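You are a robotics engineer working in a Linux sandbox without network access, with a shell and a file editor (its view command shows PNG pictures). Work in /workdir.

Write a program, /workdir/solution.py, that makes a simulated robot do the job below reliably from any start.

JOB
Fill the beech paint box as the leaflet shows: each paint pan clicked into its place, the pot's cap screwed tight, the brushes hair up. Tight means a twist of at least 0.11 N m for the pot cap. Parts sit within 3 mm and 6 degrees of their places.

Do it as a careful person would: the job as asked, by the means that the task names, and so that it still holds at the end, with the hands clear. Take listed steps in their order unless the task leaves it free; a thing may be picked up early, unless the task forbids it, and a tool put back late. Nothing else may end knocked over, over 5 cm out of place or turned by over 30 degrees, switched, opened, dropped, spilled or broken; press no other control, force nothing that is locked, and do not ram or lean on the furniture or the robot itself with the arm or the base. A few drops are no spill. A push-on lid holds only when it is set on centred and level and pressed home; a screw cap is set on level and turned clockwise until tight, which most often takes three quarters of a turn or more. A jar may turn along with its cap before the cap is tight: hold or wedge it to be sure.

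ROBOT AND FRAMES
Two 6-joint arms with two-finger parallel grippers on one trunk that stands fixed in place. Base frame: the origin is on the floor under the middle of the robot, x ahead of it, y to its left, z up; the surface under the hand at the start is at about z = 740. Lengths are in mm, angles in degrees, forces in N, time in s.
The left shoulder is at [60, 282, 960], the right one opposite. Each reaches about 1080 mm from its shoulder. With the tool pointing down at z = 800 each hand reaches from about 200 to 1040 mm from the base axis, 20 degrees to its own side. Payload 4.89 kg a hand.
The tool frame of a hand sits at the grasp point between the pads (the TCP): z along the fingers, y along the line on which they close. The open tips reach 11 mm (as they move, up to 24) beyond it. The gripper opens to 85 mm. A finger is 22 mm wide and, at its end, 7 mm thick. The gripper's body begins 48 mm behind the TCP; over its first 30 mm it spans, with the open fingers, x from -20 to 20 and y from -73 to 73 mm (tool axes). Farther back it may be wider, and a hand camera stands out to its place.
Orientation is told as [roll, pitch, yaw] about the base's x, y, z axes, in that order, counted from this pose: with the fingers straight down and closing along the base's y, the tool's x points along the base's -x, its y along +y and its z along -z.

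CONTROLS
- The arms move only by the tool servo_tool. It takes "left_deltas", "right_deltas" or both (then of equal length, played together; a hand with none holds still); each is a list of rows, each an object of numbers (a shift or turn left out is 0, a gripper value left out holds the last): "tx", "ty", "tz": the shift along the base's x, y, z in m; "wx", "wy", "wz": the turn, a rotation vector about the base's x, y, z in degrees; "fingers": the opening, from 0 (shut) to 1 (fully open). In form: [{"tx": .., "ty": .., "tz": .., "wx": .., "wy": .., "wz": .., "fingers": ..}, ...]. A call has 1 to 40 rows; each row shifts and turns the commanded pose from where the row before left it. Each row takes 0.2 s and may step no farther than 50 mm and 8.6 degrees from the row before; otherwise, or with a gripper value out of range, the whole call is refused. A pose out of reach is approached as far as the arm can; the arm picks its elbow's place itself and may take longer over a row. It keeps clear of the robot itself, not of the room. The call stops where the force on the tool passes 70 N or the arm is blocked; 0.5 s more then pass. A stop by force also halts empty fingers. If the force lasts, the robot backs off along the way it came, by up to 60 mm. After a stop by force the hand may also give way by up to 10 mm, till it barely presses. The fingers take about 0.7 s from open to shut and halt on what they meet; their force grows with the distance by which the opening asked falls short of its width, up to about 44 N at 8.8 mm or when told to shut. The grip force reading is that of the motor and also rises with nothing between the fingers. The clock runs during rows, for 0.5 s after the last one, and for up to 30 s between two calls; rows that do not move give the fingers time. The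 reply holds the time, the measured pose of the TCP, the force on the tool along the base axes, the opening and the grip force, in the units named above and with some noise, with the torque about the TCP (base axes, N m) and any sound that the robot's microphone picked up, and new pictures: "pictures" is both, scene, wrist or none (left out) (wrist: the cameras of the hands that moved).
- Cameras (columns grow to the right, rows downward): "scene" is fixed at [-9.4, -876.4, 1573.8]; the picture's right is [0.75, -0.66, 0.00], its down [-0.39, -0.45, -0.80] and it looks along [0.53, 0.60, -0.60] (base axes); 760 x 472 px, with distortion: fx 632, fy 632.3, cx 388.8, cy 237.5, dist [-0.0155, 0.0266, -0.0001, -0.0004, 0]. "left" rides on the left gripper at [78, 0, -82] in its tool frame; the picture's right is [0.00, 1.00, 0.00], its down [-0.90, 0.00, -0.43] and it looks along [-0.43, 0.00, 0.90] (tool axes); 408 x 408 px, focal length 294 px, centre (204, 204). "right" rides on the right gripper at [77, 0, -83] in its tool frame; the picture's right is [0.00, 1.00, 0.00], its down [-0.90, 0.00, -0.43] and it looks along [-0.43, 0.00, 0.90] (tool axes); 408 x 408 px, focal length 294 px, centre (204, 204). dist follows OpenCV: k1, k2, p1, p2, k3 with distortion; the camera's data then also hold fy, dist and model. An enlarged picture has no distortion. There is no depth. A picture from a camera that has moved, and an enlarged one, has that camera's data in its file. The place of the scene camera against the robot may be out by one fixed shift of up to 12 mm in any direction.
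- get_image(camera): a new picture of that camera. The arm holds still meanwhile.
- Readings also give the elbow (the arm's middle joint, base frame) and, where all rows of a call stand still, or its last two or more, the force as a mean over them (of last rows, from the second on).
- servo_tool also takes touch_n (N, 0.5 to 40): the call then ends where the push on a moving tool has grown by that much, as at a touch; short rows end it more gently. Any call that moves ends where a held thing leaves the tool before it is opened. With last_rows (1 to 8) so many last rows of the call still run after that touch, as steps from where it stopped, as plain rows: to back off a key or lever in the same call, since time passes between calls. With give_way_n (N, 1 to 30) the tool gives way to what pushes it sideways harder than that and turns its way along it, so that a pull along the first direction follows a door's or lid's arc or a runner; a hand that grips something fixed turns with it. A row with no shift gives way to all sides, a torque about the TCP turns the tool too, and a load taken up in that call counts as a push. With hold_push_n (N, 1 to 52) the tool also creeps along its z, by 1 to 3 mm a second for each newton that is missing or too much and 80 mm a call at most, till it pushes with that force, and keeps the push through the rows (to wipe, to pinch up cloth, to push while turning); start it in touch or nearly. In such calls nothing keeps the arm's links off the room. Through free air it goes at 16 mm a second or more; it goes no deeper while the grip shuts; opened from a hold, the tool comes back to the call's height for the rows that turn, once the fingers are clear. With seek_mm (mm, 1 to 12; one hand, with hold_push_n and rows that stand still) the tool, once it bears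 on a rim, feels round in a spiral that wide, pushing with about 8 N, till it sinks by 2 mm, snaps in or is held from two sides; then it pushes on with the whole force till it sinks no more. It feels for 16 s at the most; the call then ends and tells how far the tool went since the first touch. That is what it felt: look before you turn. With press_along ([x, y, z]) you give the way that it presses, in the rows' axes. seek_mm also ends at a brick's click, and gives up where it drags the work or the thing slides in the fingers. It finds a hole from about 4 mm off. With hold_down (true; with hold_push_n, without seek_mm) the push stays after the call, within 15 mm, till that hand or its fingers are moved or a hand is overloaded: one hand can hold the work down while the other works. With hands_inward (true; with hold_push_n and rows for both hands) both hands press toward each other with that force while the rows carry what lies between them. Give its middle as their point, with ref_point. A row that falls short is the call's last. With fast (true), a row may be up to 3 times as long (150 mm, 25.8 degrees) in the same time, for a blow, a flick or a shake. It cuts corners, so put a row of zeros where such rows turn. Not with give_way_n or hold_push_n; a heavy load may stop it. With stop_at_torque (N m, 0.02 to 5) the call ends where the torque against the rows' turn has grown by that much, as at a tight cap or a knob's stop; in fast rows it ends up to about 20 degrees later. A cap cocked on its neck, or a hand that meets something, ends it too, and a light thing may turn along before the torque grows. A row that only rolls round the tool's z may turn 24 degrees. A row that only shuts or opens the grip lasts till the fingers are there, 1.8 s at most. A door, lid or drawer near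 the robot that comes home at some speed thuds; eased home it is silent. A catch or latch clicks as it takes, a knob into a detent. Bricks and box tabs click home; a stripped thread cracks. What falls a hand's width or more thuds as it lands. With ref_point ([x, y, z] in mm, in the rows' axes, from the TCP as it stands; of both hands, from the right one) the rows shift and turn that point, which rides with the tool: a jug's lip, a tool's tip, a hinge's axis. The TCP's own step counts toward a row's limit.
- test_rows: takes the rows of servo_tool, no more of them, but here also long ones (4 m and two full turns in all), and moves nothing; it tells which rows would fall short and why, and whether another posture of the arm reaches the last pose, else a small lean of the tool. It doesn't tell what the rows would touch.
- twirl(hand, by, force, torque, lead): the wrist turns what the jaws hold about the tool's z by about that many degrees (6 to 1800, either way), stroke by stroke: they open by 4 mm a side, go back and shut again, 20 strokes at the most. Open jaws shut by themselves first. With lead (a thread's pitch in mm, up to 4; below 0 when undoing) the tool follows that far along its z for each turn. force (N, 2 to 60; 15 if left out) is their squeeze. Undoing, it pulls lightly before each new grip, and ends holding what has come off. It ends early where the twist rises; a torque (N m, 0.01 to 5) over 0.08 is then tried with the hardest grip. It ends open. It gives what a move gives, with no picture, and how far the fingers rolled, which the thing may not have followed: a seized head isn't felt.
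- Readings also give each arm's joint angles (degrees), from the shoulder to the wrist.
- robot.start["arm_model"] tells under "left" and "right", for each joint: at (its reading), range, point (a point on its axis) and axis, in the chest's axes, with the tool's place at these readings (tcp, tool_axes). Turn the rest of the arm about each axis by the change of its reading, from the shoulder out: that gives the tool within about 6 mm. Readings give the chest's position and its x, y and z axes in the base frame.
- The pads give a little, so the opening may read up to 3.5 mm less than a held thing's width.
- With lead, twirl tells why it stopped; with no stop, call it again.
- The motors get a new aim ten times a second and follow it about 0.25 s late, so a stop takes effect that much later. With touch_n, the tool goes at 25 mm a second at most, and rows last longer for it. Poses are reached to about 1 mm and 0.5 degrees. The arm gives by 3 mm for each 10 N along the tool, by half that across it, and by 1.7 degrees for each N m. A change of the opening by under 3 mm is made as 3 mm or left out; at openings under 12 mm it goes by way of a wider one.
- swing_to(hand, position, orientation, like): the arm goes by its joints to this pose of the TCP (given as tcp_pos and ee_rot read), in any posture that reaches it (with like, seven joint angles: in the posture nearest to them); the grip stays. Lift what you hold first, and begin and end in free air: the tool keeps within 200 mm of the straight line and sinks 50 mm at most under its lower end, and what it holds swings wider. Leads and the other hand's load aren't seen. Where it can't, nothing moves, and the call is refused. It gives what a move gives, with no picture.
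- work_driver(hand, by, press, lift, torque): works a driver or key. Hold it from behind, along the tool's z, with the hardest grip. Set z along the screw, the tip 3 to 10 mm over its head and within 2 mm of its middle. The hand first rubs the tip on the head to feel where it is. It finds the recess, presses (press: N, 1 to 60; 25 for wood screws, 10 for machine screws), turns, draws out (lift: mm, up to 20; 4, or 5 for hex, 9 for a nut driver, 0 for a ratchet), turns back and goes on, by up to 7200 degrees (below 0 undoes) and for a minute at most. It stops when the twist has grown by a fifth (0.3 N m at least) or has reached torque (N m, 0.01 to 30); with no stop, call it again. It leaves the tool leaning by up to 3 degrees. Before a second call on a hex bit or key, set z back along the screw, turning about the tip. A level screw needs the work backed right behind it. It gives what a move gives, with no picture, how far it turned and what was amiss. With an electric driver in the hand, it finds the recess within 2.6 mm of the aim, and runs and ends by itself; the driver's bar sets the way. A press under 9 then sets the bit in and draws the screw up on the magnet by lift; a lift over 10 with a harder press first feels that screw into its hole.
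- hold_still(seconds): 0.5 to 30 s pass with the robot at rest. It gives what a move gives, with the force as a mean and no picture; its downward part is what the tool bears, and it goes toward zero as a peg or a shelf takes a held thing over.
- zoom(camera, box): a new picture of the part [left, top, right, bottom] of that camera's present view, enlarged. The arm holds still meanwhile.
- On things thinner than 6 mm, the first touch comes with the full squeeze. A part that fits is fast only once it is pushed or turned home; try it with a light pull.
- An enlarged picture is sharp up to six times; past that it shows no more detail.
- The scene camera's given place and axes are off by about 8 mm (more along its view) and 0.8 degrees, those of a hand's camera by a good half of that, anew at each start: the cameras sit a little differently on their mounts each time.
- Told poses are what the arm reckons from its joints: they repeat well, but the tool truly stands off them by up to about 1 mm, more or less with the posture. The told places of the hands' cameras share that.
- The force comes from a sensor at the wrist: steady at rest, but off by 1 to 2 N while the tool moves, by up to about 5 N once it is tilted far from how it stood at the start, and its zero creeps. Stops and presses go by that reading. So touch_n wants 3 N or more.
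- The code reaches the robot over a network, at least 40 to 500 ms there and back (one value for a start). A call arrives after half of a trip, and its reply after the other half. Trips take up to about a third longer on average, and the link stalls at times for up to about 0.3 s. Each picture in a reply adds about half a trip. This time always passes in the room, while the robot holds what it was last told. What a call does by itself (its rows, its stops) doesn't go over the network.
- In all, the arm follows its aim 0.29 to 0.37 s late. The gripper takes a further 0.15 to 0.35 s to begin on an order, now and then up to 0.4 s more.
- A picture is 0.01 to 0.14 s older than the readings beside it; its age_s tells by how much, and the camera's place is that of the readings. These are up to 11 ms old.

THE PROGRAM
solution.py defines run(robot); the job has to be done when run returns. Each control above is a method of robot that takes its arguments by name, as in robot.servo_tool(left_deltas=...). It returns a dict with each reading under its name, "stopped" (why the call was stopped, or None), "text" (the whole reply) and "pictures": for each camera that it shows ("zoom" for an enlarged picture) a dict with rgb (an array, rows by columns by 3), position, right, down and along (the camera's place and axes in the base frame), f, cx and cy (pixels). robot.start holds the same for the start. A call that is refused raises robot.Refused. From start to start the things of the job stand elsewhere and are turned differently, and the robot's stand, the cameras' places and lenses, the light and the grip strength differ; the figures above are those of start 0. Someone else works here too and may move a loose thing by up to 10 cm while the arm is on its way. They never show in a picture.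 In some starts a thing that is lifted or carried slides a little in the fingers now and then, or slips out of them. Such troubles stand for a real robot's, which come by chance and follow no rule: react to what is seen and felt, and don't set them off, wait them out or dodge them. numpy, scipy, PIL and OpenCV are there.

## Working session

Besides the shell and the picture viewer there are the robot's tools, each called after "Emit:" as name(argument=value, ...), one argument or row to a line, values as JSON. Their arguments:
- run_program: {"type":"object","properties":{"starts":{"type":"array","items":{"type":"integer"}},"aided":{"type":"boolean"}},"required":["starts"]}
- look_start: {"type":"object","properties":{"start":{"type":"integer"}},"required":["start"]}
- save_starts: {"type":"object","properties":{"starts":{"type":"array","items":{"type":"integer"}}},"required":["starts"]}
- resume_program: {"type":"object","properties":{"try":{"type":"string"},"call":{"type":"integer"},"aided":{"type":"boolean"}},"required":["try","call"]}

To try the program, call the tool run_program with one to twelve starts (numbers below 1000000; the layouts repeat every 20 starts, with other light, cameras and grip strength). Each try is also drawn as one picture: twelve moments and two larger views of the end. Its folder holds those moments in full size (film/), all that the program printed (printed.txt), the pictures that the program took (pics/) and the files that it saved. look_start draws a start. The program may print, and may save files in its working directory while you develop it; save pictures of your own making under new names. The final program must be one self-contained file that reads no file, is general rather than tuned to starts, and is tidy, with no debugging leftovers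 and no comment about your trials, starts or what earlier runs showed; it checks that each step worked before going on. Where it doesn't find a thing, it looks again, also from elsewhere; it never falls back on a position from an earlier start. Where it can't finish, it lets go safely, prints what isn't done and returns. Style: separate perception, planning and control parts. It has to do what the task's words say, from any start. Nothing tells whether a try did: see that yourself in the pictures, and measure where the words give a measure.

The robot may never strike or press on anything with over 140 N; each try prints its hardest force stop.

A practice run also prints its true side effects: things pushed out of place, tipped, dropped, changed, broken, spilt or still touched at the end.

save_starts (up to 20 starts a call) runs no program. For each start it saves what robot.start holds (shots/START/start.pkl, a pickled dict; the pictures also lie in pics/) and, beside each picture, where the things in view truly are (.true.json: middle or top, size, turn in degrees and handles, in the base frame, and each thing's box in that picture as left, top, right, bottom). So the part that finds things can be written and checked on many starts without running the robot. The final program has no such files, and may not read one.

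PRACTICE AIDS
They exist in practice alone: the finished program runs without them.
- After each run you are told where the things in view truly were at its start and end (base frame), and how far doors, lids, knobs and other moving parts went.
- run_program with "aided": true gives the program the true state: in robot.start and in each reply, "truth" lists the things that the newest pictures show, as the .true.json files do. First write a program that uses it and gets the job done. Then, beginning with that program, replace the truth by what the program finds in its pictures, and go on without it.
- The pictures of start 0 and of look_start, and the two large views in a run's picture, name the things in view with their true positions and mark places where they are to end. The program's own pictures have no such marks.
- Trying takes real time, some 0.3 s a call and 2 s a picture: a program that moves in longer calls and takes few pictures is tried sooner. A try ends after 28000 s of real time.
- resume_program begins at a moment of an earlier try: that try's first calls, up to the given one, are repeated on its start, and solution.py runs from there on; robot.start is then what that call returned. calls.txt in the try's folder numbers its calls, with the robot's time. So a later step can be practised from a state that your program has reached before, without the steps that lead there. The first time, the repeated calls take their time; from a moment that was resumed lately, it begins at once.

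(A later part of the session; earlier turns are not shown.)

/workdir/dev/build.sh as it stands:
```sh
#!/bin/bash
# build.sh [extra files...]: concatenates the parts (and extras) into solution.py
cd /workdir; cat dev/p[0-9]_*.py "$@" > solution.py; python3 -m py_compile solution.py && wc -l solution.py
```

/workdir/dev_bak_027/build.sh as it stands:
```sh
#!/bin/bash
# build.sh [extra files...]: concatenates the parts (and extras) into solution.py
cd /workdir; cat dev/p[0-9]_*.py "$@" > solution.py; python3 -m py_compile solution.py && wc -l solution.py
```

```bash
cd /workdir; cat dev/p5_control.py
```

```text
# ======================================================================================
# Control
# ======================================================================================

class Trouble(Exception):
    """A step did not work out; it may be tried again."""
    weight = 1


class Missing(Trouble):
    """A search has found nothing, which leaves little hope for the next one."""
    weight = 4


def lose(thing, reason):
    """Marks the thing as one that has to be looked for, and gives the trouble to raise."""
    thing.lost = True
    return Trouble(reason)


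def insist(action, tries=3):
    """Does the action, and again if it ends in trouble; the last trouble is passed on."""
    for _ in range(tries - 1):
        try:
            return action()
        except Trouble as trouble:
            print(f"Trying again, as {trouble}.")
    return action()


class Arm:
    """One arm with its gripper and camera."""

    def __init__(self, robot, side):
        self.robot, self.side = robot, side
        self.kinematics = Kinematics(robot.start, side)
        self.bias = frame()     # from the told pose to the one that the camera's place implies
        self.busy = True        # not parked
        self.neighbour = []     # the other arm, parked
        self.barred = []        # poses that it failed to get to
        self.table = None       # the table's height as this arm reckons it
        self.thing = None       # what it holds,
        self.held = None        # that thing's pose in the tool frame,
        self.source = None      # and where it was taken from
        self.heard = ""
        self.read(robot.start)
        picture = robot.start["pictures"][side]
        self.eye = Eye(inverse(self.pose) @ camera_pose(picture))
        self.wide = Picture(picture, self.eye, self.gap)

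    def read(self, reply):
        self.told = hand_pose(reply[self.side + "_tcp_pos"], *reply[self.side + "_ee_rot"])
        self.joints = np.array(reply[self.side + "_joint angles"])[self.kinematics.live]
        self.gap = reply[self.side + "_finger_gap"]
        self.stopped = reply["stopped"] or ""
        self.heard += str(reply.get("heard", ""))
        self.stands_at(self.told @ self.bias)

    def stands_at(self, pose):
        self.pose = pose
        if self.thing:
            self.thing.pose = pose @ self.held

    def hold(self, thing, pose):
        self.thing, self.held, thing.pose = thing, inverse(self.pose) @ pose, pose

    @property
    def load(self):
        """Points on what it holds, in the tool frame."""
        return apply(self.held, skin_of(self.thing.shape.corners, 12)) if self.thing else None

    def send(self, rows, **options):
        gap, thing = self.gap, self.thing
        try:
            self.read(self.robot.servo_tool(**{self.side + "_deltas": rows}, **options))
        except self.robot.Refused as refusal:
            raise Trouble(f"a move was refused ({refusal})") from refusal
        if thing and ("left the tool" in self.stopped or self.gap < gap - 4):
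            brief(self, 'slip')
            self.thing, thing.pose = None, thing.shape.lowered(thing.pose, self.table)
            raise lose(thing, "it slipped out of the fingers")

    def play(self, poses, **options):
        """Sends the tool through the poses, until something stops it."""
        rows = []
        for before, after in zip([self.pose, *poses], poses):
            step = np.r_[(after[:3, 3] - before[:3, 3]) / 1000, rotvec(after @ inverse(before))]
            rows.append(dict(zip(("tx", "ty", "tz", "wx", "wy", "wz"), map(float, step))))
        for start in range(0, len(rows), 40):
            self.send(rows[start:start + 40], **options)
            if self.stopped:
                break

    def move(self, poses):
        """Goes through the poses; if it doesn't get to the last one, it comes back."""
        path = [self.pose, *poses]
        self.play(poses)
        if not alike(self.pose, path[-1], 8, 4):
            brief(self, 'missed'); log(self.joints, [l for l in self.reply['text'].splitlines() if 'reach' in l])
            self.barred.append(path[-1])
            passed = path[int(np.argmin([norm(pose[:3, 3] - self.pose[:3, 3]) + 5 * norm(
                rotvec(pose @ inverse(self.pose))) for pose in path]))::-1]
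            self.play(line(self.pose, passed[0]) + passed[1:])
            raise Trouble("the arm did not get where it was sent")

    def go(self, pose):
        self.move(line(self.pose, pose, LOADED_STEP))

    def rise(self, height):
        self.go(shifted(self.pose, Z * height))

    def feel(self, pose, force=4.0, step=4.0):
        """Goes slowly toward the pose; tells whether it met something."""
        self.play(line(self.pose, pose, step), touch_n=force)
        return bool(self.stopped)

    def feel_down(self, depth, force=4.0, step=3.0):
        return self.feel(shifted(self.pose, -Z * depth), force, step)

    def feel_round(self):
        """Lets a held thing that bears on a rim feel round for its seat."""
        self.send([{}] * 3, hold_push_n=8, seek_mm=2, press_along=[0, 0, -1])

    def push_down(self, force):
        """Pushes with that force for a moment, and then draws back."""
        self.send([{}] * 8, hold_push_n=force)
        brief(self, 'pressed')
        self.send([{"tz": 0.04}])

    def fingers(self, gap):
        self.send([{"fingers": float(gap / OPEN)}])

    def let_go(self):
        spare, self.thing = self.thing.shape.spare if self.thing else 7, None
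        self.fingers(self.gap + 2 + spare)
        self.go(self.pose @ frame(-Z * HOVER))

    def look(self, point=None, width=None):
        """A picture of the whole view, or of a field of that width around the point."""
        size = self.wide.size
        middle, half = size / 2, size[0] / 2
        if point is not None:
            local = apply(inverse(self.pose @ self.eye.mount @ self.eye.error), point)
            half = np.clip(self.wide.focus * width / 2 / local[2], half / 6, half)
            middle = np.clip(middle + self.wide.focus * local[:2] / local[2], half, size - half)
        box = [float(edge) for edge in (*(middle - half), *(middle + half))]
        picture = Picture(self.robot.zoom(camera=self.side, box=box)["pictures"]["zoom"],
                          self.eye, self.gap)
        self.bias = inverse(self.told) @ picture.tool
        self.stands_at(picture.tool)
        return picture


class Mover:
    """Takes the arms from place to place without touching anything."""

    def __init__(self, world, arms):
        self.world, self.arms = world, arms
        for arm in arms:
            arm.neighbour = parked_bodies(self.other(arm))

    def other(self, arm):
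        return self.arms[arm is self.arms[0]]

    def busy_first(self):
        return sorted(self.arms, key=lambda arm: not arm.busy)

    def travel(self, arm, pose):
        other = self.other(arm)
        bodies = self.world.obstacles(arm.thing) + arm_bodies(
            other.kinematics, other.joints, other.gap, 25.0)
        path = plan_path(self.world, arm.kinematics, arm.pose, arm.joints, pose, arm.gap,
                         bodies, arm.load)
        if path is None:
            log('no path', arm.side, P6(arm.pose), arm.joints, P6(pose))
            arm.barred.append(pose)
            raise Trouble("there is no clear way for the arm")
        arm.busy = True
        arm.move(path)

    def set_fingers(self, arm, gap):
        """Takes the empty fingers to that gap; False if they have no room for that here."""
        if gap is None or abs(gap - arm.gap) < 1.5:
            return True
        room = min(room_for(self.world, arm.kinematics, arm.pose, arm.joints, each,
                            self.world.obstacles()) for each in np.linspace(arm.gap, gap, 7))
        if room < 3:
            return False
        arm.fingers(gap)
        return True

    def park(self, arm):
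        if arm.busy:
            self.travel(arm, parking_pose(arm.side))
            arm.busy = False

    def send(self, arm, pose, gap=None):
        """Gets the other arm out of the way, and this one to the pose with that gap."""
        self.park(self.other(arm))
        ready = self.set_fingers(arm, gap)
        self.travel(arm, pose)
        if not (ready or self.set_fingers(arm, gap)):
            raise Trouble("the fingers have no room")

    def tour(self, arm, poses):
        """Takes the open hand to each of the poses that it can get to, and halts there."""
        for pose in poses:
            try:
                self.send(arm, pose, OPEN)
            except Trouble:
                continue
            yield pose


class Scout:
    """Moves the cameras about to learn where everything is."""

    def __init__(self, world, mover):
        self.world, self.mover, self.arms = world, mover, mover.arms

    def sweep(self, *rounds):
        """Takes each arm in turn over its half of the table, with a picture from each stop."""
        for stops in rounds:
            for arm in self.mover.busy_first():
                poses = overview_poses(arm.side, stops)
                if apart(poses[-1], arm.pose) < apart(poses[0], arm.pose):
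                    poses.reverse()
                for _ in self.mover.tour(arm, poses):
                    yield arm, arm.look()

    def survey(self):
        """Finds the table's sides, the box and the leaflet, calibrates and takes stock."""
        world, pictures = self.world, []
        for arm in self.arms:
            arm.go(hand_pose((*arm.pose[:2, 3], max(1045, arm.pose[2, 3]))))
        for stops in (USUAL_STOPS, OTHER_STOPS):
            pictures += [picture for _, picture in self.sweep(stops)]
            for arm in self.arms:
                arm.eye.table_tint = table_tint(
                    [picture for picture in (arm.wide, *pictures) if picture.eye is arm.eye])
            world.sides = find_sides(pictures, world.table)
            log('sides', world.sides)
            world.box = find_box(pictures, world.table)
            world.leaflet = find_leaflet(pictures, world.table)
            if world.box is not None and world.leaflet is not None:
                break
        else:
            raise Trouble("the paint box or its leaflet is not to be seen")
        for arm in self.mover.busy_first():
            insist(partial(self.calibrate, arm))
        world.table = np.mean([arm.table for arm in self.arms])
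        leaflet = find_leaflet(pictures, world.table)
        world.leaflet = world.leaflet if leaflet is None else leaflet
        self.take_stock()

    def view_box(self, arm):
        """Fits the box to what the arm sees from afar; None if it is not about where it was."""
        world, wide = self.world, arm.look()
        pose = box_from_afar(wide, world)
        pictures = [wide] + [arm.look(apply(pose, (x, 0, BOARD_TOP)), 190) for x in (-55, 55)]
        result = fit(pictures, BOX, pose, (1.5, 0.8, 0.5), (15, 15, 5, 1, 1, 4), world.parts())
        result.tolerance = 0.6
        log('view_box', round(result.support, 2), P6(inverse(world.box) @ result.pose))
        if result.support > 0.65 and tilt_of(result.pose) < 0.6 * arm.eye.doubt + 0.3:
            return result
        return None

    def views_of_box(self, arm, count):
        """Fits of the box from up to that many sides; it is sought anew if it has been moved."""
        world = self.world
        for attempt, stops in enumerate((USUAL_STOPS, OTHER_STOPS, USUAL_STOPS)):
            poses = calibration_viewpoints(world, arm, count + attempt)
            results = [self.view_box(arm) for _ in self.mover.tour(arm, poses)]
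            results = [result for result in results if result]
            if len(results) > 0.6 * count:
                world.move_box(level((*results[-1].pose[:2, 3], world.table),
                                     yaw_of(results[-1].pose)))
                return results
            box = find_box([picture for _, picture in self.sweep(stops)], world.table)
            if box is not None:
                world.move_box(box)
        raise Trouble("the paint box is not to be seen")

    def check_box(self):
        self.views_of_box(self.mover.busy_first()[0], 1)

    def calibrate(self, arm):
        """Learns the camera's true mounting from views of the box, and its height by a touch."""
        world, results = self.world, self.views_of_box(arm, 5)
        views = [agreed_matches(result) for result in results]
        box, disagreement = calibrate(arm.eye, views, world.box, 3.0)
        log('calibrated', arm.side, round(disagreement, 1), P6(box), P6(arm.eye.error))
        if disagreement > 4:
            arm.eye.error, arm.eye.scale = frame(), 1.0
            raise Trouble("the views of the box do not agree")
        world.box = level(box[:3, 3], yaw_of(box))
        touched = level((*box[:2, 3], self.touch_board(arm)), yaw_of(box))
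        if abs(touched[2, 3] - box[2, 3]) < 4:
            world.box = calibrate(arm.eye, views, touched, 0.4)[0]
        arm.table, arm.eye.doubt = world.box[2, 3], 1.5
        arm.eye.middle = finger_middle([result.matches[0].picture for result in results])
        log('touched', touched[2, 3], P6(world.box), P6(arm.eye.error), 'middle', arm.eye.middle)

    def touch_board(self, arm):
        """The table's height, from a touch of the shut fingers on the box's bare wood."""
        world, options = self.world, []
        spot = apply(world.box, (47, -8, BOARD_TOP + tip_reach(0) + 40))
        for pose in [hand_pose(spot, yaw=yaw) for yaw in range(-150, 151, 30)]:
            found = reachable(world, arm, shifted(pose, -20 * Z), 0, world.obstacles(), HOVER)
            if found:
                options.append((abs(found[0] - arm.joints).max(), pose))
        if not options:
            return world.box[2, 3]
        self.mover.send(arm, min(options, key=first)[1], 0)
        arm.look()
        arm.feel_down(48, step=4)
        height = arm.pose[2, 3] - tip_reach(0) - BOARD_TOP
        arm.rise(HOVER)
        seen = fit([arm.look()], BOX, world.box, (3, 2, 1), (3, 3, 3, 0.5, 0.5, 1), world.parts())
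        log('after touch', round(seen.support, 2), round(seen.length), P6(inverse(world.box) @ seen.pose))
        if seen.support < 0.6:
            raise Trouble("the box has been moved")
        return height

    def notice(self, arm, picture, things, bodies):
        """Zooms in on whatever in the picture the bodies don't explain, to see what it is."""
        found, shapes = [], [shape for shape in RESTING_UPS if not shape.slender]

        def keep(candidates):
            found.extend([seen for seen in candidates
                          if seen.quality > 0.42 and assign([seen], things)][:1])

        for brush in [thing for thing in things if thing.shape.slender]:
            for middle, yaw in long_patches(picture, brush.tint, arm.table + BRUSH_HEIGHT, bodies):
                if self.world.on_table(middle):
                    keep([recognise_brush(arm.look(middle, 200), brush, middle, yaw)])
        bodies = bodies + [seen.body for seen in found]
        for spot, size in strange_spots(picture, arm.table, bodies):
            new = all(norm(seen.shape.middle(seen.pose) - spot) > 14 for seen in found)
            if new and size < 90 and self.world.on_table(spot):
                keep(recognise(arm.look(spot, 100), spot, shapes, arm.table))
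        return found

    def take_stock(self):
        """Sweeps the table for all the things that are not yet in the box."""
        wanted, found = [thing for thing in self.world.things if not thing.done], []
        for thing in wanted:
            thing.lost = True
        for arm, picture in self.sweep(USUAL_STOPS, OTHER_STOPS):
            bodies = self.world.known_bodies() + [seen.body for seen in found]
            found += self.notice(arm, picture, wanted, bodies)
            if len(assign(found, wanted)) == len(wanted):
                break
        for thing, seen in assign(found, wanted):
            thing.pose, thing.lost = seen.pose, thing.shape.slender
            log('stock', thing.name, round(seen.quality, 2), round(colour_gap(seen.tint, thing.tint), 1), thing.shape.middle(seen.pose))
        for thing in wanted:
            if thing.shape.slender and thing.pose is not None:
                self.examine(thing, thing.shape.middle(thing.pose), 20)

    def examine(self, thing, middle, reach):
        """Looks for the thing from three sides, within the reach of the point."""
        width = 2 * (reach + thing.shape.radius) + 20
        arm, poses = stereo_viewpoints(self.world, self.arms, middle, max(280, 1.1 * width))
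        pictures = [arm.look(middle, width) for _ in self.mover.tour(arm, poses)]
        pose = locate(pictures, self.world, thing, middle, reach) if len(pictures) > 1 else None
        if pose is not None and reach > 20:
            thing.pose = pose
            self.examine(thing, thing.shape.middle(pose), 20)
        elif pose is not None:
            self.world.record(thing, pose)

    def likely_places(self, thing):
        """Points with a reach around them: its last place, strange spots, and the box."""
        world, shape = self.world, thing.shape
        if thing.pose is not None:
            last = shape.middle(thing.pose)
            if world.near_home(thing):
                yield shape.middle(world.home(thing)), 20
            yield np.array([*last[:2], world.table + 18]), 105
        for arm, picture in self.sweep(USUAL_STOPS, OTHER_STOPS):
            for spot, size in strange_spots(picture, arm.table, world.known_bodies()):
                if world.on_table(spot) and 0.8 * shape.radius < size < 2.5 * shape.radius + 25:
                    yield spot, 60 if shape.slender else 20
        for x in (-60, 60):
            yield apply(world.box, (x, 0, BOARD_TOP)), 105

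    def find(self, thing):
        """Looks for a thing that has been moved or dropped, or was not seen so far."""
        for middle, reach in self.likely_places(thing):
            log('find', thing.name, middle, reach)
            self.examine(thing, middle, reach)
            if not thing.lost:
                return
        raise Missing("it is nowhere to be seen")

    def inspect(self, things):
        """Looks at the box from three sides; a thing that isn't in its place is done no more."""
        world, pictures = self.world, []
        for result in self.views_of_box(self.mover.busy_first()[0], 3):
            for matches in result.matches:
                matches.picture.told = world.box @ inverse(result.pose) @ matches.picture.told
                pictures.append(matches.picture)
        poses = {thing: pose_at_home(pictures, world, thing) for thing in things}
        right = [thing for thing, pose in poses.items()
                 if pose is not None and world.at_home(thing, pose)]
        for thing, pose in poses.items():
            if not any(thing in (each, each.base) for each in right):
                thing.done, thing.fast, thing.lost = False, False, True
                if pose is not None and world.in_hole(thing, pose):
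                    world.record(thing, pose)
```

```bash
cd /workdir; cat dev/t11.py; nproc; dev/build.sh dev/debug.py >/dev/null; (time python3 dev/t11.py "range(0,20)") 2>&1 | tail -50
```

```text
exec(open('dev/lib.py').read())
class A:
    def __init__(s,st,side):
        s.side=side; s.kinematics=Kinematics(st,side); s.joints=s.kinematics.solve(parking_pose(side)); s.busy=False; s.eye=Eye(told_mount(st,side)); s.pose=parking_pose(side); s.barred=[]; s.wide=Picture(st['pictures'][side],s.eye,85)
LF={0:(892.,-30.,-1.),1:(832.,-178.,-1.),2:(756.,-30.,2.),3:(732.,26.,-2.5),4:(752.,-18.,-1.),5:(756.,-34.,0.5),6:(748.,138.,0.5),7:(748.,110.,2.),8:(748.,-178.,0.5),9:(848.,90.,0.5),10:(824.,86.,-8.5),11:(752,170,.5),12:(808.,74.,0.5),13:(852.,-98.,0.5),14:(896.,42.,0.5),15:(892.,-62.,2.),16:(812.,146.,0.5),17:(752.,-46.,0.5),18:(808.,18.,-1.),19:(860.,86.,0.5)}
def mk(s,flip=0):
    st=load_start(s); tr=truths(s); arms=[A(st,'left'),A(st,'right')]
    for a,b in (arms,arms[::-1]): a.neighbour=parked_bodies(b); a.eye.doubt=1.5
    w=World(things_in_order()); w.sides=pickle.load(open("dev/sides.pkl","rb"))[s]; b=tr['beech paint box']; w.box=level([*b['centre'][:2],740],b['yaw']); w.leaflet=level([*LF[s][:2],740],LF[s][2])
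    for t in w.things:
        n={'eraser':'block eraser','dish':'mixing dish','pot':'square water pot','cap':'pot cap'}.get(t.name,t.name.replace(' pan',' paint pan').replace(' brush',' paintbrush'))
        if n not in tr: continue
        d=tr[n]
        if 'brush' in n:
            yaw=(d['yaw']+90)%180-90-90+180*flip
            t.pose=t.shape.settled(t.shape.resting(-X,[*d['centre'][:2],751.5],yaw))
            w.brush_rests[n]=level([*t.pose[:2,3],740],yaw)
        else: t.pose=level([*d['centre'][:2],740],d['yaw'])
    return w,arms
def solve(w,arms,t):
    out=[]
    for k in range(5):
        t0=time.time(); m=Planner(w,arms,t).carry(); t1=time.time()
        if m is None: out.append(f'{t.name}:NONE t{t1-t0:.1f}'); break
        a=m.arm; p0=shifted(t.pose@m.hold,Z*HOVER); p1=shifted(m.goal@m.hold,Z*HOVER)
        pa=plan_path(w,a.kinematics,a.pose,a.joints,p0,m.opening,w.obstacles())
        out.append(f"{t.name.split()[0]}:{a.side[0]}{'' if m.home else '*'} w{m.width:.0f} l{angle_between(p0[:3,2],-Z):.0f}/{angle_between(p1[:3,2],-Z):.0f} v{Planner(w,arms,t).box_in_view(a,m.goal@m.hold,m.width):.0f} p{pa and len(pa)} t{t1-t0:.1f}")
        for o in arms:
            o.busy=o is a; o.pose=shifted(p1,Z*30) if o is a else parking_pose(o.side); o.joints=o.kinematics.solve(o.pose)
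        t.pose=m.goal
        if m.home: t.done=True; break
    return out
if __name__=='__main__':
  for s in eval(sys.argv[1]):
    for flip in (0,1):
        w,arms=mk(s,flip); out=[]
        for t in w.things:
            if t.base and t.base.pose is None: t.base.pose=w.home(t.base)
            if t.pose is None or (flip and not t.shape.slender): t.pose=w.home(t); t.done=True; continue
            o=solve(w,arms,t)
            if t.shape.slender or len(o)>1 or ' l0/0' not in o[0] or 'w42' in o[0] or 'w19' in o[0] or re.search(r' v[12]?\d\d ',o[0]): out+=o
        print(s,flip,' | '.join(out))
2
0 0 red:l* w19 l0/0 v86 p12 t1.0 | red:l w30 l0/0 v958 p12 t0.2 | red:r w9 l27/63 v486 p23 t0.3 | green:r w9 l27/63 v665 p20 t0.4
0 1 red:r w9 l27/63 v486 p12 t0.4 | green:r w9 l27/63 v274 p14 t0.5
1 0 pink:l* w19 l9/9 v188 p9 t1.0 | pink:l w30 l0/0 v833 p12 t0.2 | red:r w9 l27/63 v200 p5 t0.2 | green:r w9 l27/63 v446 p21 t0.2
1 1 red:r w9 l27/63 v270 p10 t0.5 | green:r w9 l27/63 v446 p19 t0.2
2 0 brown:l w30 l9/9 v967 p22 t0.5 | red:r w9 l27/63 v551 p11 t0.2 | green:r w9 l27/63 v774 p26 t0.2
2 1 red:r w9 l27/63 v551 p12 t0.4 | green:r w9 l27/63 v774 p12 t0.4
3 0 red:r w9 l27/63 v201 p4 t2.6 | green:r w9 l27/63 v194 p22 t0.2
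3 1 red:l w9 l27/63 v1010 p16 t0.4 | green:l w9 l18/72 v70 p28 t0.4
4 0 beige:l* w19 l0/0 v168 p10 t0.9 | beige:l w30 l0/0 v762 p12 t0.2 | red:r w9 l27/63 v426 p14 t0.2 | green:r w9 l27/63 v447 p22 t0.2
4 1 red:r w9 l27/63 v426 p13 t0.4 | green:r w9 l27/63 v447 p25 t0.4
5 0 beige:l* w19 l28/28 v374 p21 t1.5 | beige:l w30 l0/0 v762 p12 t0.2 | red:r w9 l27/63 v432 p12 t2.4 | green:r w9 l27/63 v609 p27 t0.3
5 1 red:r w9 l27/63 v432 p10 t0.5 | green:r w9 l27/63 v457 p20 t0.6
6 0 red:r w9 l27/63 v1243 p20 t0.4 | green:r w9 l27/63 v274 p24 t0.5
6 1 red:r w9 l27/63 v1243 p16 t0.4 | green:r w9 l27/63 v641 p22 t0.4
7 0 red:r w9 l27/63 v288 p14 t0.4 | green:r w9 l27/63 v290 p22 t0.4
7 1 red:l w9 l27/63 v409 p16 t0.4 | green:l w9 l27/63 v434 p27 t0.4
8 0 red:r w9 l27/63 v627 p4 t0.3 | green:r w9 l27/63 v671 p21 t0.2
8 1 red:r w9 l27/63 v552 p12 t0.4 | green:r w9 l27/63 v674 p21 t0.4
9 0 red:r w9 l27/63 v623 p12 t0.2 | green:r w9 l27/63 v189 p24 t0.2
9 1 red:l w9 l27/63 v409 p16 t0.4 | green:l w9 l27/63 v603 p25 t0.4
10 0 red:r w9 l27/63 v495 p9 t0.2 | green:r w9 l27/63 v283 p21 t0.2
10 1 red:l w9 l27/63 v1022 p19 t0.4 | green:r w9 l27/63 v283 p16 t0.4
11 0 blue:l w30 l9/9 v931 p10 t0.3 | red:l w9 l27/63 v1018 p16 t0.4 | green:l w9 l27/63 v432 p21 t0.4
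11 1 red:l w9 l27/63 v1018 p16 t0.5 | green:l w9 l27/63 v432 p31 t0.6
12 0 red:r w9 l27/63 v546 p10 t4.5 | green:r w9 l27/63 v444 p22 t2.3
12 1 red:r w9 l27/63 v418 p12 t0.4 | green:r w9 l27/63 v444 p24 t0.5
13 0 orange:l* w30 l28/28 v485 p12 t1.0 | orange:l w30 l0/0 v1022 p4 t0.2 | red:r w9 l27/63 v333 p11 t0.2 | green:r w9 l27/63 v456 p21 t0.2
13 1 red:r w9 l27/63 v276 p12 t0.5 | green:r w9 l27/63 v456 p20 t0.4
14 0 brown:l w30 l9/9 v594 p17 t0.3 | red:r w9 l27/63 v204 p11 t0.2 | green:r w9 l27/63 v445 p22 t0.2
14 1 red:l w9 l27/63 v1017 p17 t0.3 | green:r w9 l27/63 v282 p14 t0.4
15 0 red:r w9 l27/63 v199 p14 t0.3 | green:r w9 l27/63 v446 p21 t0.2
15 1 red:r w9 l27/63 v270 p11 t0.2 | green:r w9 l27/63 v446 p12 t0.2
16 0 pink:l* w30 l0/0 v107 p3 t1.2 | pink:l w30 l0/0 v837 p1 t0.2 | red:r w9 l27/63 v268 p24 t0.2 | green:r w9 l27/63 v601 p23 t0.2
16 1 red:l w9 l27/63 v1029 p16 t0.3 | green:l w9 l27/63 v434 p27 t0.3
17 0 red:r w9 l27/63 v620 p6 t2.1 | green:r w9 l27/63 v778 p22 t0.2
17 1 red:r w9 l27/63 v547 p11 t0.4 | green:r w9 l27/63 v599 p21 t0.4
18 0 pink:l w30 l9/9 v867 p3 t0.4 | eraser:r w42 l0/0 v812 p12 t0.2 | red:r w9 l27/63 v498 p13 t0.3 | green:r w9 l27/63 v192 p20 t0.3
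18 1 red:l w9 l27/63 v1012 p17 t0.4 | green:l w9 l18/72 v68 p27 t0.3
19 0 red:r w9 l27/63 v92 p7 t0.2 | green:r w9 l27/63 v272 p23 t0.2
19 1 red:l w9 l27/63 v605 p17 t0.4 | green:l w9 l27/63 v641 p25 t0.6

real	2m3.069s
user	2m3.556s
sys	0m0.156s
```

```bash
cd /workdir; python3 dev/clean.py solution.py; md5sum solution.py; cp solution.py dev/solution_v032.py; rm -rf dev_bak_032; mkdir dev_bak_032; cp dev/p*.py dev_bak_032/; grep -n "log(\|brief(\|TAG\|P6(\|open(\|truth" solution.py; awk 'length>100' solution.py | head
```

```text
2510 lines
45df74425aec3e8f61e11223bb14b5f0  solution.py
747:        image = np.log(self.shrunk(picture.blurred(0.6 / self.scale)) + 20)
838:    red, green, blue = np.moveaxis(np.log(picture.blurred(1.2) + 6), -1, 0)
844:    near = (abs(tint[..., :2] - guess[:2]) < within).all(-1) & (tint[..., 2] > np.log(55))
```

Emit:
run_program(
  starts=[120,121,122,123,124,125,126,127,128,129],
)

```text
start 120: the program ran to its end; ended at 930 s after 664 calls; force stops 0; side effects: none; picture: runs/032_start120/film.png
truly, at the start (base frame, mm): beech paint box middle [682.0, 7.0, 763.0], turned 101.0 degrees; red paintbrush middle [752.0, -280.0, 756.0], turned -176.0 degrees; green paintbrush middle [801.0, -273.0, 756.0], turned 8.0 degrees; mixing dish middle [656.0, -218.0, 748.0], turned -136.0 degrees; square water pot middle [884.0, -345.0, 762.0], turned 105.0 degrees; block eraser middle [572.0, -172.0, 748.0], turned 151.0 degrees; yellow paint pan middle [846.0, 403.0, 745.0], turned 40.0 degrees; orange paint pan middle [778.0, 237.0, 745.0], turned 154.0 degrees; red paint pan middle [849.0, 102.0, 745.0], turned 100.0 degrees; pink paint pan middle [561.0, 240.0, 745.0], turned 120.0 degrees; purple paint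 pan middle [717.0, 228.0, 745.0], turned -91.0 degrees; blue paint pan middle [778.0, 305.0, 745.0], turned -109.0 degrees; teal paint pan middle [563.0, 421.0, 745.0], turned -152.0 degrees; green paint pan middle [922.0, 288.0, 745.0], turned 117.0 degrees; beige paint pan middle [639.0, 231.0, 745.0], turned 33.0 degrees; brown paint pan middle [816.0, -19.0, 745.0], turned -4.0 degrees
truly, at the end (base frame, mm): beech paint box middle [635.0, 43.0, 763.0], turned 102.0 degrees; green paintbrush middle [589.0, -28.0, 828.0], turned -69.0 degrees; mixing dish middle [652.0, 131.0, 763.0], turned -73.0 degrees; square water pot middle [584.0, 116.0, 770.0], turned 100.0 degrees; block eraser middle [579.0, 27.0, 763.0], turned 103.0 degrees; yellow paint pan middle [646.0, -58.0, 766.0], turned -78.0 degrees; orange paint pan middle [641.0, -36.0, 766.0], turned 102.0 degrees; red paint pan middle [636.0, -14.0, 766.0], turned 102.0 degrees; pink paint pan middle [631.0, 8.0, 766.0], turned 102.0 degrees; purple paint pan middle [627.0, 30.0, 766.0], turned -78.0 degrees; blue paint pan middle [622.0, 53.0, 766.0], turned -78.0 degrees; teal paint pan middle [699.0, -47.0, 766.0], turned 102.0 degrees; green paint pan middle [695.0, -25.0, 766.0], turned 102.0 degrees; beige paint pan middle [690.0, -2.0, 766.0], turned 102.0 degrees; brown paint pan middle [685.0, 20.0, 766.0], turned -78.0 degrees; grey paint pan middle [680.0, 42.0, 766.0], turned -78.0 degrees
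Trying again, as the box has been moved.
The red brush: it slid in the fingers.
The paint box is filled.

start 121: the program ran to its end; ended at 962 s after 622 calls; force stops 0; side effects: none; picture: runs/032_start121/film.png
truly, at the start (base frame, mm): beech paint box middle [682.0, -60.0, 763.0], turned -89.0 degrees; red paintbrush middle [690.0, -356.0, 756.0], turned -157.0 degrees; green paintbrush middle [734.0, -334.0, 756.0], turned 27.0 degrees; mixing dish middle [569.0, -272.0, 748.0], turned 158.0 degrees; square water pot middle [582.0, -357.0, 762.0], turned 91.0 degrees; block eraser middle [699.0, -518.0, 748.0], turned 75.0 degrees; yellow paint pan middle [785.0, 401.0, 745.0], turned 142.0 degrees; orange paint pan middle [721.0, 360.0, 745.0], turned -139.0 degrees; red paint pan middle [722.0, 225.0, 745.0], turned -90.0 degrees; purple paint pan middle [551.0, 241.0, 745.0], turned 113.0 degrees; blue paint pan middle [660.0, -247.0, 745.0], turned 90.0 degrees; teal paint pan middle [655.0, 101.0, 745.0], turned -86.0 degrees; green paint pan middle [453.0, 83.0, 745.0], turned -141.0 degrees; beige paint pan middle [712.0, 125.0, 745.0], turned -29.0 degrees; brown paint pan middle [724.0, -242.0, 745.0], turned -73.0 degrees; grey paint pan middle [749.0, 274.0, 745.0], turned 155.0 degrees
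truly, at the end (base frame, mm): beech paint box middle [684.0, -57.0, 763.0], turned -89.0 degrees; red paintbrush middle [742.0, 47.0, 829.0], turned -18.0 degrees; green paintbrush middle [743.0, 3.0, 828.0], turned 120.0 degrees; mixing dish middle [651.0, -141.0, 763.0], turned -165.0 degrees; square water pot middle [720.0, -140.0, 770.0], turned 90.0 degrees; block eraser middle [743.0, -53.0, 763.0], turned 91.0 degrees; yellow paint pan middle [693.0, 44.0, 766.0], turned 91.0 degrees; orange paint pan middle [693.0, 21.0, 766.0], turned -89.0 degrees; red paint pan middle [694.0, -2.0, 766.0], turned -89.0 degrees; pink paint pan middle [694.0, -24.0, 766.0], turned -89.0 degrees; purple paint pan middle [695.0, -47.0, 766.0], turned 91.0 degrees; blue paint pan middle [695.0, -70.0, 766.0], turned 91.0 degrees; teal paint pan middle [638.0, 43.0, 766.0], turned -89.0 degrees; green paint pan middle [638.0, 20.0, 766.0], turned -89.0 degrees; beige paint pan middle [639.0, -3.0, 766.0], turned -89.0 degrees; brown paint pan middle [639.0, -25.0, 766.0], turned -89.0 degrees
The pink pan: the fingers did not get hold of it.
The paint box is filled.

start 122: the program ran to its end; ended at 891 s after 590 calls; force stops 0; side effects: none; picture: runs/032_start122/film.png
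truly, at the start (base frame, mm): beech paint box middle [583.0, 57.0, 763.0], turned -162.0 degrees; red paintbrush middle [596.0, -200.0, 756.0], turned -174.0 degrees; green paintbrush middle [644.0, -192.0, 756.0], turned 10.0 degrees; mixing dish middle [480.0, -111.0, 748.0], turned -148.0 degrees; square water pot middle [661.0, -347.0, 762.0], turned 152.0 degrees; block eraser middle [436.0, -226.0, 748.0], turned 78.0 degrees; yellow paint pan middle [686.0, 272.0, 745.0], turned -110.0 degrees; orange paint pan middle [733.0, 361.0, 745.0], turned -62.0 degrees; red paint pan middle [527.0, 477.0, 745.0], turned 101.0 degrees; pink paint pan middle [694.0, -93.0, 745.0], turned 143.0 degrees; purple paint pan middle [627.0, 206.0, 745.0], turned -71.0 degrees; blue paint pan middle [538.0, 252.0, 745.0], turned 121.0 degrees; teal paint pan middle [646.0, 377.0, 745.0], turned 84.0 degrees; green paint pan middle [587.0, 341.0, 745.0], turned -110.0 degrees; beige paint pan middle [545.0, 198.0, 745.0], turned 99.0 degrees; brown paint pan middle [855.0, 239.0, 745.0], turned -116.0 degrees
truly, at the end (base frame, mm): beech paint box middle [582.0, 55.0, 763.0], turned -162.0 degrees; green paintbrush middle [658.0, 17.0, 828.0], turned 127.0 degrees; mixing dish middle [492.0, 62.0, 763.0], turned -157.0 degrees; square water pot middle [514.0, -4.0, 770.0], turned -163.0 degrees; block eraser middle [605.0, 0.0, 763.0], turned 18.0 degrees; yellow paint pan middle [681.0, 76.0, 766.0], turned -162.0 degrees; orange paint pan middle [660.0, 69.0, 766.0], turned -162.0 degrees; red paint pan middle [638.0, 62.0, 766.0], turned 18.0 degrees; pink paint pan middle [617.0, 55.0, 766.0], turned -162.0 degrees; purple paint pan middle [595.0, 48.0, 766.0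], turned -162.0 degrees; blue paint pan middle [574.0, 41.0, 766.0], turned 18.0 degrees; teal paint pan middle [664.0, 128.0, 766.0], turned 18.0 degrees; green paint pan middle [643.0, 121.0, 766.0], turned -162.0 degrees; beige paint pan middle [621.0, 114.0, 766.0], turned 18.0 degrees; brown paint pan middle [600.0, 107.0, 766.0], turned -162.0 degrees; grey paint pan middle [578.0, 100.0, 766.0], turned -162.0 degrees
The paint box is filled.

start 123: the program ran to its end; ended at 716 s after 569 calls; force stops 0; side effects: none; picture: runs/032_start123/film.png
truly, at the start (base frame, mm): beech paint box middle [587.0, 30.0, 763.0], turned -90.0 degrees; red paintbrush middle [554.0, -182.0, 756.0], turned 173.0 degrees; green paintbrush middle [603.0, -185.0, 756.0], turned -2.0 degrees; mixing dish middle [669.0, -236.0, 748.0], turned -160.0 degrees; square water pot middle [372.0, -1.0, 762.0], turned -134.0 degrees; block eraser middle [470.0, -181.0, 748.0], turned 107.0 degrees; yellow paint pan middle [595.0, 217.0, 745.0], turned -110.0 degrees; orange paint pan middle [519.0, 508.0, 745.0], turned -167.0 degrees; red paint pan middle [471.0, 145.0, 745.0], turned 48.0 degrees; pink paint pan middle [400.0, 282.0, 745.0], turned -154.0 degrees; purple paint pan middle [609.0, 442.0, 745.0], turned -51.0 degrees; blue paint pan middle [555.0, 433.0, 745.0], turned 136.0 degrees; teal paint pan middle [658.0, 358.0, 745.0], turned -148.0 degrees; green paint pan middle [690.0, 128.0, 745.0], turned -172.0 degrees; beige paint pan middle [646.0, 218.0, 745.0], turned 3.0 degrees; brown paint pan middle [779.0, 361.0, 745.0], turned -132.0 degrees
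truly, at the end (base frame, mm): beech paint box middle [587.0, 31.0, 763.0], turned -90.0 degrees; red paintbrush middle [647.0, 134.0, 829.0], turned -19.0 degrees; green paintbrush middle [647.0, 91.0, 828.0], turned -2.0 degrees; mixing dish middle [551.0, -52.0, 763.0], turned -137.0 degrees; square water pot middle [622.0, -52.0, 770.0], turned -180.0 degrees; block eraser middle [645.0, 35.0, 763.0], turned 90.0 degrees; yellow paint pan middle [597.0, 132.0, 766.0], turned -90.0 degrees; orange paint pan middle [597.0, 109.0, 766.0], turned 90.0 degrees; red paint pan middle [597.0, 86.0, 766.0], turned 90.0 degrees; pink paint pan middle [597.0, 63.0, 766.0], turned -90.0 degrees; purple paint pan middle [597.0, 41.0, 766.0], turned -90.0 degrees; blue paint pan middle [597.0, 18.0, 766.0], turned 90.0 degrees; teal paint pan middle [542.0, 132.0, 766.0], turned -90.0 degrees; green paint pan middle [542.0, 109.0, 766.0], turned -90.0 degrees; beige paint pan middle [542.0, 86.0, 766.0], turned -90.0 degrees; brown paint pan middle [542.0, 63.0, 766.0], turned -90.0 degrees
The paint box is filled.

start 124: the program ran to its end; ended at 890 s after 593 calls; force stops 0; side effects: none; picture: runs/032_start124/film.png
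truly, at the start (base frame, mm): beech paint box middle [458.0, 16.0, 763.0], turned -16.0 degrees; red paintbrush middle [524.0, -232.0, 756.0], turned 177.0 degrees; green paintbrush middle [572.0, -231.0, 756.0], turned 1.0 degrees; mixing dish middle [440.0, -148.0, 748.0], turned 131.0 degrees; square water pot middle [425.0, -226.0, 762.0], turned 17.0 degrees; block eraser middle [529.0, -413.0, 748.0], turned -22.0 degrees; yellow paint pan middle [639.0, 433.0, 745.0], turned -120.0 degrees; orange paint pan middle [524.0, 170.0, 745.0], turned 52.0 degrees; red paint pan middle [581.0, 515.0, 745.0], turned -16.0 degrees; pink paint pan middle [680.0, 255.0, 745.0], turned 175.0 degrees; purple paint pan middle [582.0, 468.0, 745.0], turned 102.0 degrees; blue paint pan middle [579.0, 184.0, 745.0], turned -115.0 degrees; teal paint pan middle [640.0, -3.0, 745.0], turned 10.0 degrees; green paint pan middle [472.0, 225.0, 745.0], turned -134.0 degrees; beige paint pan middle [743.0, 236.0, 745.0], turned 66.0 degrees; brown paint pan middle [818.0, 263.0, 745.0], turned 121.0 degrees
truly, at the end (base frame, mm): beech paint box middle [460.0, 15.0, 763.0], turned -17.0 degrees; red paintbrush middle [379.0, 102.0, 829.0], turned -166.0 degrees; green paintbrush middle [420.0, 89.0, 828.0], turned -167.0 degrees; mixing dish middle [529.0, -42.0, 763.0], turned 133.0 degrees; square water pot middle [550.0, 25.0, 770.0], turned 72.0 degrees; block eraser middle [472.0, 73.0, 763.0], turned -17.0 degrees; yellow paint pan middle [366.0, 54.0, 766.0], turned 163.0 degrees; orange paint pan middle [388.0, 48.0, 766.0], turned -17.0 degrees; red paint pan middle [410.0, 41.0, 766.0], turned -17.0 degrees; pink paint pan middle [431.0, 35.0, 766.0], turned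 163.0 degrees; purple paint pan middle [453.0, 28.0, 766.0], turned -17.0 degrees; blue paint pan middle [475.0, 22.0, 766.0], turned 163.0 degrees; teal paint pan middle [350.0, 2.0, 766.0], turned -17.0 degrees; green paint pan middle [372.0, -5.0, 766.0], turned 163.0 degrees; beige paint pan middle [394.0, -11.0, 766.0], turned -17.0 degrees; brown paint pan middle [416.0, -18.0, 766.0], turned 163.0 degrees
The paint box is filled.

start 125: the program ran to its end; ended at 911 s after 582 calls; force stops 0; side effects: none; picture: runs/032_start125/film.png
truly, at the start (base frame, mm): beech paint box middle [517.0, -25.0, 763.0], turned -64.0 degrees; red paintbrush middle [549.0, -299.0, 756.0], turned -162.0 degrees; green paintbrush middle [594.0, -281.0, 756.0], turned 22.0 degrees; mixing dish middle [642.0, -423.0, 748.0], turned 171.0 degrees; square water pot middle [700.0, -326.0, 762.0], turned 79.0 degrees; block eraser middle [400.0, -231.0, 748.0], turned 134.0 degrees; yellow paint pan middle [676.0, 173.0, 745.0], turned 16.0 degrees; orange paint pan middle [677.0, 70.0, 745.0], turned -83.0 degrees; red paint pan middle [790.0, 322.0, 745.0], turned -161.0 degrees; pink paint pan middle [636.0, 385.0, 745.0], turned 106.0 degrees; purple paint pan middle [365.0, 296.0, 745.0], turned -116.0 degrees; blue paint pan middle [574.0, 199.0, 745.0], turned 109.0 degrees; teal paint pan middle [499.0, 215.0, 745.0], turned 69.0 degrees; green paint pan middle [352.0, 88.0, 745.0], turned -134.0 degrees; beige paint pan middle [828.0, 218.0, 745.0], turned 156.0 degrees; brown paint pan middle [582.0, 367.0, 745.0], turned 128.0 degrees
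truly, at the end (base frame, mm): beech paint box middle [517.0, -24.0, 763.0], turned -64.0 degrees; red paintbrush middle [526.0, 94.0, 829.0], turned -14.0 degrees; green paintbrush middle [545.0, 56.0, 828.0], turned 165.0 degrees; mixing dish middle [521.0, -115.0, 763.0], turned -128.0 degrees; square water pot middle [585.0, -84.0, 770.0], turned 114.0 degrees; block eraser middle [568.0, 5.0, 763.0], turned 116.0 degrees; yellow paint pan middle [483.0, 71.0, 766.0], turned -64.0 degrees; orange paint pan middle [493.0, 51.0, 766.0], turned -64.0 degrees; red paint pan middle [503.0, 30.0, 766.0], turned 116.0 degrees; pink paint pan middle [513.0, 10.0, 766.0], turned 116.0 degrees; purple paint pan middle [522.0, -11.0, 766.0], turned -64.0 degrees; blue paint pan middle [532.0, -31.0, 766.0], turned 116.0 degrees; teal paint pan middle [433.0, 47.0, 766.0], turned 116.0 degrees; green paint pan middle [443.0, 27.0, 766.0], turned -65.0 degrees; beige paint pan middle [453.0, 6.0, 766.0], turned 116.0 degrees; brown paint pan middle [463.0, -14.0, 766.0], turned 116.0 degrees
The green pan: it is not where it was.
The paint box is filled.

start 126: the program ran to its end; ended at 958 s after 737 calls; force stops 0; side effects: none; picture: runs/032_start126/film.png
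truly, at the start (base frame, mm): beech paint box middle [429.0, 57.0, 763.0], turned 179.0 degrees; red paintbrush middle [524.0, -135.0, 756.0], turned 155.0 degrees; green paintbrush middle [569.0, -153.0, 756.0], turned -21.0 degrees; mixing dish middle [426.0, -257.0, 748.0], turned 99.0 degrees; square water pot middle [656.0, -21.0, 762.0], turned -23.0 degrees; block eraser middle [652.0, -253.0, 748.0], turned 25.0 degrees; yellow paint pan middle [559.0, 179.0, 745.0], turned -99.0 degrees; orange paint pan middle [436.0, 202.0, 745.0], turned -84.0 degrees; red paint pan middle [456.0, 508.0, 745.0], turned 53.0 degrees; pink paint pan middle [459.0, 338.0, 745.0], turned -24.0 degrees; purple paint pan middle [511.0, 207.0, 745.0], turned -91.0 degrees; blue paint pan middle [623.0, 462.0, 745.0], turned -144.0 degrees; teal paint pan middle [642.0, 325.0, 745.0], turned 100.0 degrees; green paint pan middle [697.0, 289.0, 745.0], turned 126.0 degrees; beige paint pan middle [798.0, 534.0, 745.0], turned 17.0 degrees; brown paint pan middle [562.0, 269.0, 745.0], turned 36.0 degrees
truly, at the end (base frame, mm): beech paint box middle [432.0, 57.0, 763.0], turned 179.0 degrees; red paintbrush middle [535.0, -3.0, 829.0], turned 132.0 degrees; green paintbrush middle [492.0, -4.0, 828.0], turned 162.0 degrees; mixing dish middle [349.0, 93.0, 764.0], turned 172.0 degrees; square water pot middle [350.0, 23.0, 770.0], turned 0.0 degrees; block eraser middle [435.0, -1.0, 763.0], turned -1.0 degrees; yellow paint pan middle [533.0, 45.0, 766.0], turned 179.0 degrees; orange paint pan middle [511.0, 46.0, 766.0], turned -1.0 degrees; red paint pan middle [488.0, 46.0, 766.0], turned -1.0 degrees; pink paint pan middle [465.0, 46.0, 766.0], turned -1.0 degrees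; purple paint pan middle [443.0, 46.0, 766.0], turned 180.0 degrees; blue paint pan middle [420.0, 46.0, 766.0], turned 179.0 degrees; teal paint pan middle [534.0, 100.0, 766.0], turned -1.0 degrees; green paint pan middle [511.0, 101.0, 766.0], turned 179.0 degrees; beige paint pan middle [488.0, 101.0, 766.0], turned -1.0 degrees; brown paint pan middle [466.0, 101.0, 766.0], turned 0.0 degrees
The green pan: the fingers did not get hold of it.
The green brush: it does not go in.
The green brush: it does not go in.
The paint box is filled.

start 127: the program ran to its end; ended at 998 s after 597 calls; force stops 0; side effects: none; picture: runs/032_start127/film.png
truly, at the start (base frame, mm): beech paint box middle [464.0, 70.0, 763.0], turned -5.0 degrees; red paintbrush middle [565.0, -165.0, 756.0], turned 160.0 degrees; green paintbrush middle [612.0, -178.0, 756.0], turned -15.0 degrees; mixing dish middle [650.0, 31.0, 748.0], turned 140.0 degrees; square water pot middle [462.0, -216.0, 762.0], turned 37.0 degrees; block eraser middle [676.0, -154.0, 748.0], turned -60.0 degrees; yellow paint pan middle [541.0, 501.0, 745.0], turned 126.0 degrees; orange paint pan middle [379.0, 305.0, 745.0], turned -1.0 degrees; red paint pan middle [623.0, 341.0, 745.0], turned 74.0 degrees; pink paint pan middle [626.0, 467.0, 745.0], turned 30.0 degrees; purple paint pan middle [638.0, 610.0, 745.0], turned 167.0 degrees; blue paint pan middle [596.0, 253.0, 745.0], turned 10.0 degrees; teal paint pan middle [700.0, 244.0, 745.0], turned -14.0 degrees; green paint pan middle [425.0, 463.0, 745.0], turned -126.0 degrees; beige paint pan middle [483.0, 375.0, 745.0], turned 124.0 degrees; brown paint pan middle [506.0, 566.0, 745.0], turned -114.0 degrees
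truly, at the end (base frame, mm): beech paint box middle [465.0, 70.0, 763.0], turned -5.0 degrees; red paintbrush middle [368.0, 139.0, 829.0], turned -174.0 degrees; green paintbrush middle [410.0, 135.0, 828.0], turned -175.0 degrees; mixing dish middle [544.0, 27.0, 763.0], turned 135.0 degrees; square water pot middle [550.0, 97.0, 770.0], turned 85.0 degrees; block eraser middle [466.0, 128.0, 763.0], turned -5.0 degrees; yellow paint pan middle [365.0, 89.0, 766.0], turned 175.0 degrees; orange paint pan middle [388.0, 87.0, 766.0], turned -5.0 degrees; red paint pan middle [410.0, 85.0, 766.0], turned -5.0 degrees; pink paint pan middle [433.0, 83.0, 766.0], turned -5.0 degrees; purple paint pan middle [455.0, 81.0, 766.0], turned 175.0 degrees; blue paint pan middle [478.0, 79.0, 766.0], turned -5.0 degrees; teal paint pan middle [360.0, 35.0, 766.0], turned -5.0 degrees; green paint pan middle [383.0, 33.0, 766.0], turned 175.0 degrees; beige paint pan middle [405.0, 31.0, 766.0], turned -5.0 degrees; brown paint pan middle [428.0, 29.0, 766.0], turned 175.0 degrees
The paint box is filled.

start 128: the program ran to its end; ended at 846 s after 645 calls; force stops 0; side effects: none; picture: runs/032_start128/film.png
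truly, at the start (base frame, mm): beech paint box middle [487.0, -84.0, 763.0], turned -91.0 degrees; red paintbrush middle [589.0, -330.0, 756.0], turned -178.0 degrees; green paintbrush middle [638.0, -325.0, 756.0], turned 6.0 degrees; mixing dish middle [698.0, -228.0, 748.0], turned -5.0 degrees; square water pot middle [481.0, -325.0, 762.0], turned 21.0 degrees; block eraser middle [694.0, -309.0, 748.0], turned 169.0 degrees; yellow paint pan middle [643.0, 153.0, 745.0], turned -16.0 degrees; orange paint pan middle [496.0, 174.0, 745.0], turned -170.0 degrees; red paint pan middle [633.0, 250.0, 745.0], turned 160.0 degrees; pink paint pan middle [686.0, 113.0, 745.0], turned 172.0 degrees; purple paint pan middle [693.0, 52.0, 745.0], turned 43.0 degrees; blue paint pan middle [441.0, 338.0, 745.0], turned 180.0 degrees; teal paint pan middle [557.0, 124.0, 745.0], turned 143.0 degrees; green paint pan middle [708.0, 371.0, 745.0], turned 30.0 degrees; beige paint pan middle [463.0, 118.0, 745.0], turned -43.0 degrees; brown paint pan middle [617.0, 42.0, 745.0], turned 134.0 degrees
truly, at the end (base frame, mm): beech paint box middle [488.0, -85.0, 763.0], turned -91.0 degrees; mixing dish middle [451.0, -167.0, 763.0], turned 17.0 degrees; square water pot middle [520.0, -168.0, 770.0], turned -1.0 degrees; block eraser middle [546.0, -82.0, 763.0], turned -91.0 degrees; yellow paint pan middle [500.0, 16.0, 766.0], turned -91.0 degrees; orange paint pan middle [500.0, -7.0, 766.0], turned 89.0 degrees; red paint pan middle [500.0, -29.0, 766.0], turned 89.0 degrees; pink paint pan middle [499.0, -52.0, 766.0], turned 89.0 degrees; purple paint pan middle [499.0, -75.0, 766.0], turned 89.0 degrees; blue paint pan middle [498.0, -97.0, 766.0], turned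 89.0 degrees; teal paint pan middle [445.0, 17.0, 766.0], turned 89.0 degrees; green paint pan middle [445.0, -5.0, 766.0], turned -91.0 degrees; beige paint pan middle [445.0, -28.0, 766.0], turned -91.0 degrees; brown paint pan middle [444.0, -51.0, 766.0], turned 89.0 degrees; grey paint pan middle [444.0, -73.0, 766.0], turned 89.0 degrees; black paint pan middle [443.0, -96.0, 766.0], turned -91.0 degrees
The teal pan: it slid in the fingers.
The green pan: it slipped out of the fingers.
The paint box is filled.

start 129: the program ran to its end; ended at 997 s after 632 calls; force stops 0; side effects: none; picture: runs/032_start129/film.png
truly, at the start (base frame, mm): beech paint box middle [668.0, 106.0, 763.0], turned -18.0 degrees; red paintbrush middle [715.0, -122.0, 756.0], turned 165.0 degrees; green paintbrush middle [763.0, -132.0, 756.0], turned -11.0 degrees; mixing dish middle [575.0, -85.0, 748.0], turned 133.0 degrees; square water pot middle [469.0, -278.0, 762.0], turned 125.0 degrees; block eraser middle [565.0, -168.0, 748.0], turned -38.0 degrees; yellow paint pan middle [586.0, 487.0, 745.0], turned 51.0 degrees; orange paint pan middle [720.0, 415.0, 745.0], turned 137.0 degrees; red paint pan middle [530.0, 258.0, 745.0], turned 100.0 degrees; pink paint pan middle [681.0, 328.0, 745.0], turned -173.0 degrees; purple paint pan middle [665.0, 600.0, 745.0], turned 89.0 degrees; blue paint pan middle [789.0, 261.0, 745.0], turned 6.0 degrees; teal paint pan middle [654.0, 253.0, 745.0], turned 103.0 degrees; green paint pan middle [551.0, 332.0, 745.0], turned -120.0 degrees; beige paint pan middle [641.0, 497.0, 745.0], turned 51.0 degrees; brown paint pan middle [888.0, 388.0, 745.0], turned 28.0 degrees
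truly, at the end (base frame, mm): beech paint box middle [668.0, 108.0, 763.0], turned -17.0 degrees; red paintbrush middle [586.0, 195.0, 829.0], turned -5.0 degrees; green paintbrush middle [628.0, 182.0, 828.0], turned 132.0 degrees; mixing dish middle [737.0, 50.0, 763.0], turned 96.0 degrees; square water pot middle [757.0, 117.0, 770.0], turned 161.0 degrees; block eraser middle [681.0, 165.0, 763.0], turned -17.0 degrees; yellow paint pan middle [574.0, 148.0, 766.0], turned -17.0 degrees; orange paint pan middle [596.0, 141.0, 766.0], turned 163.0 degrees; red paint pan middle [617.0, 135.0, 766.0], turned 163.0 degrees; pink paint pan middle [639.0, 128.0, 766.0], turned 163.0 degrees; purple paint pan middle [661.0, 121.0, 766.0], turned -17.0 degrees; blue paint pan middle [683.0, 115.0, 766.0], turned -17.0 degrees; teal paint pan middle [558.0, 95.0, 766.0], turned 163.0 degrees; green paint pan middle [580.0, 89.0, 766.0], turned 163.0 degrees; beige paint pan middle [601.0, 82.0, 766.0], turned -17.0 degrees; brown paint pan middle [623.0, 75.0, 766.0], turned -17.0 degrees
The yellow pan: the fingers did not get hold of it.
The eraser: it slid in the fingers.
The eraser: it slid in the fingers.
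The paint box is filled.
```

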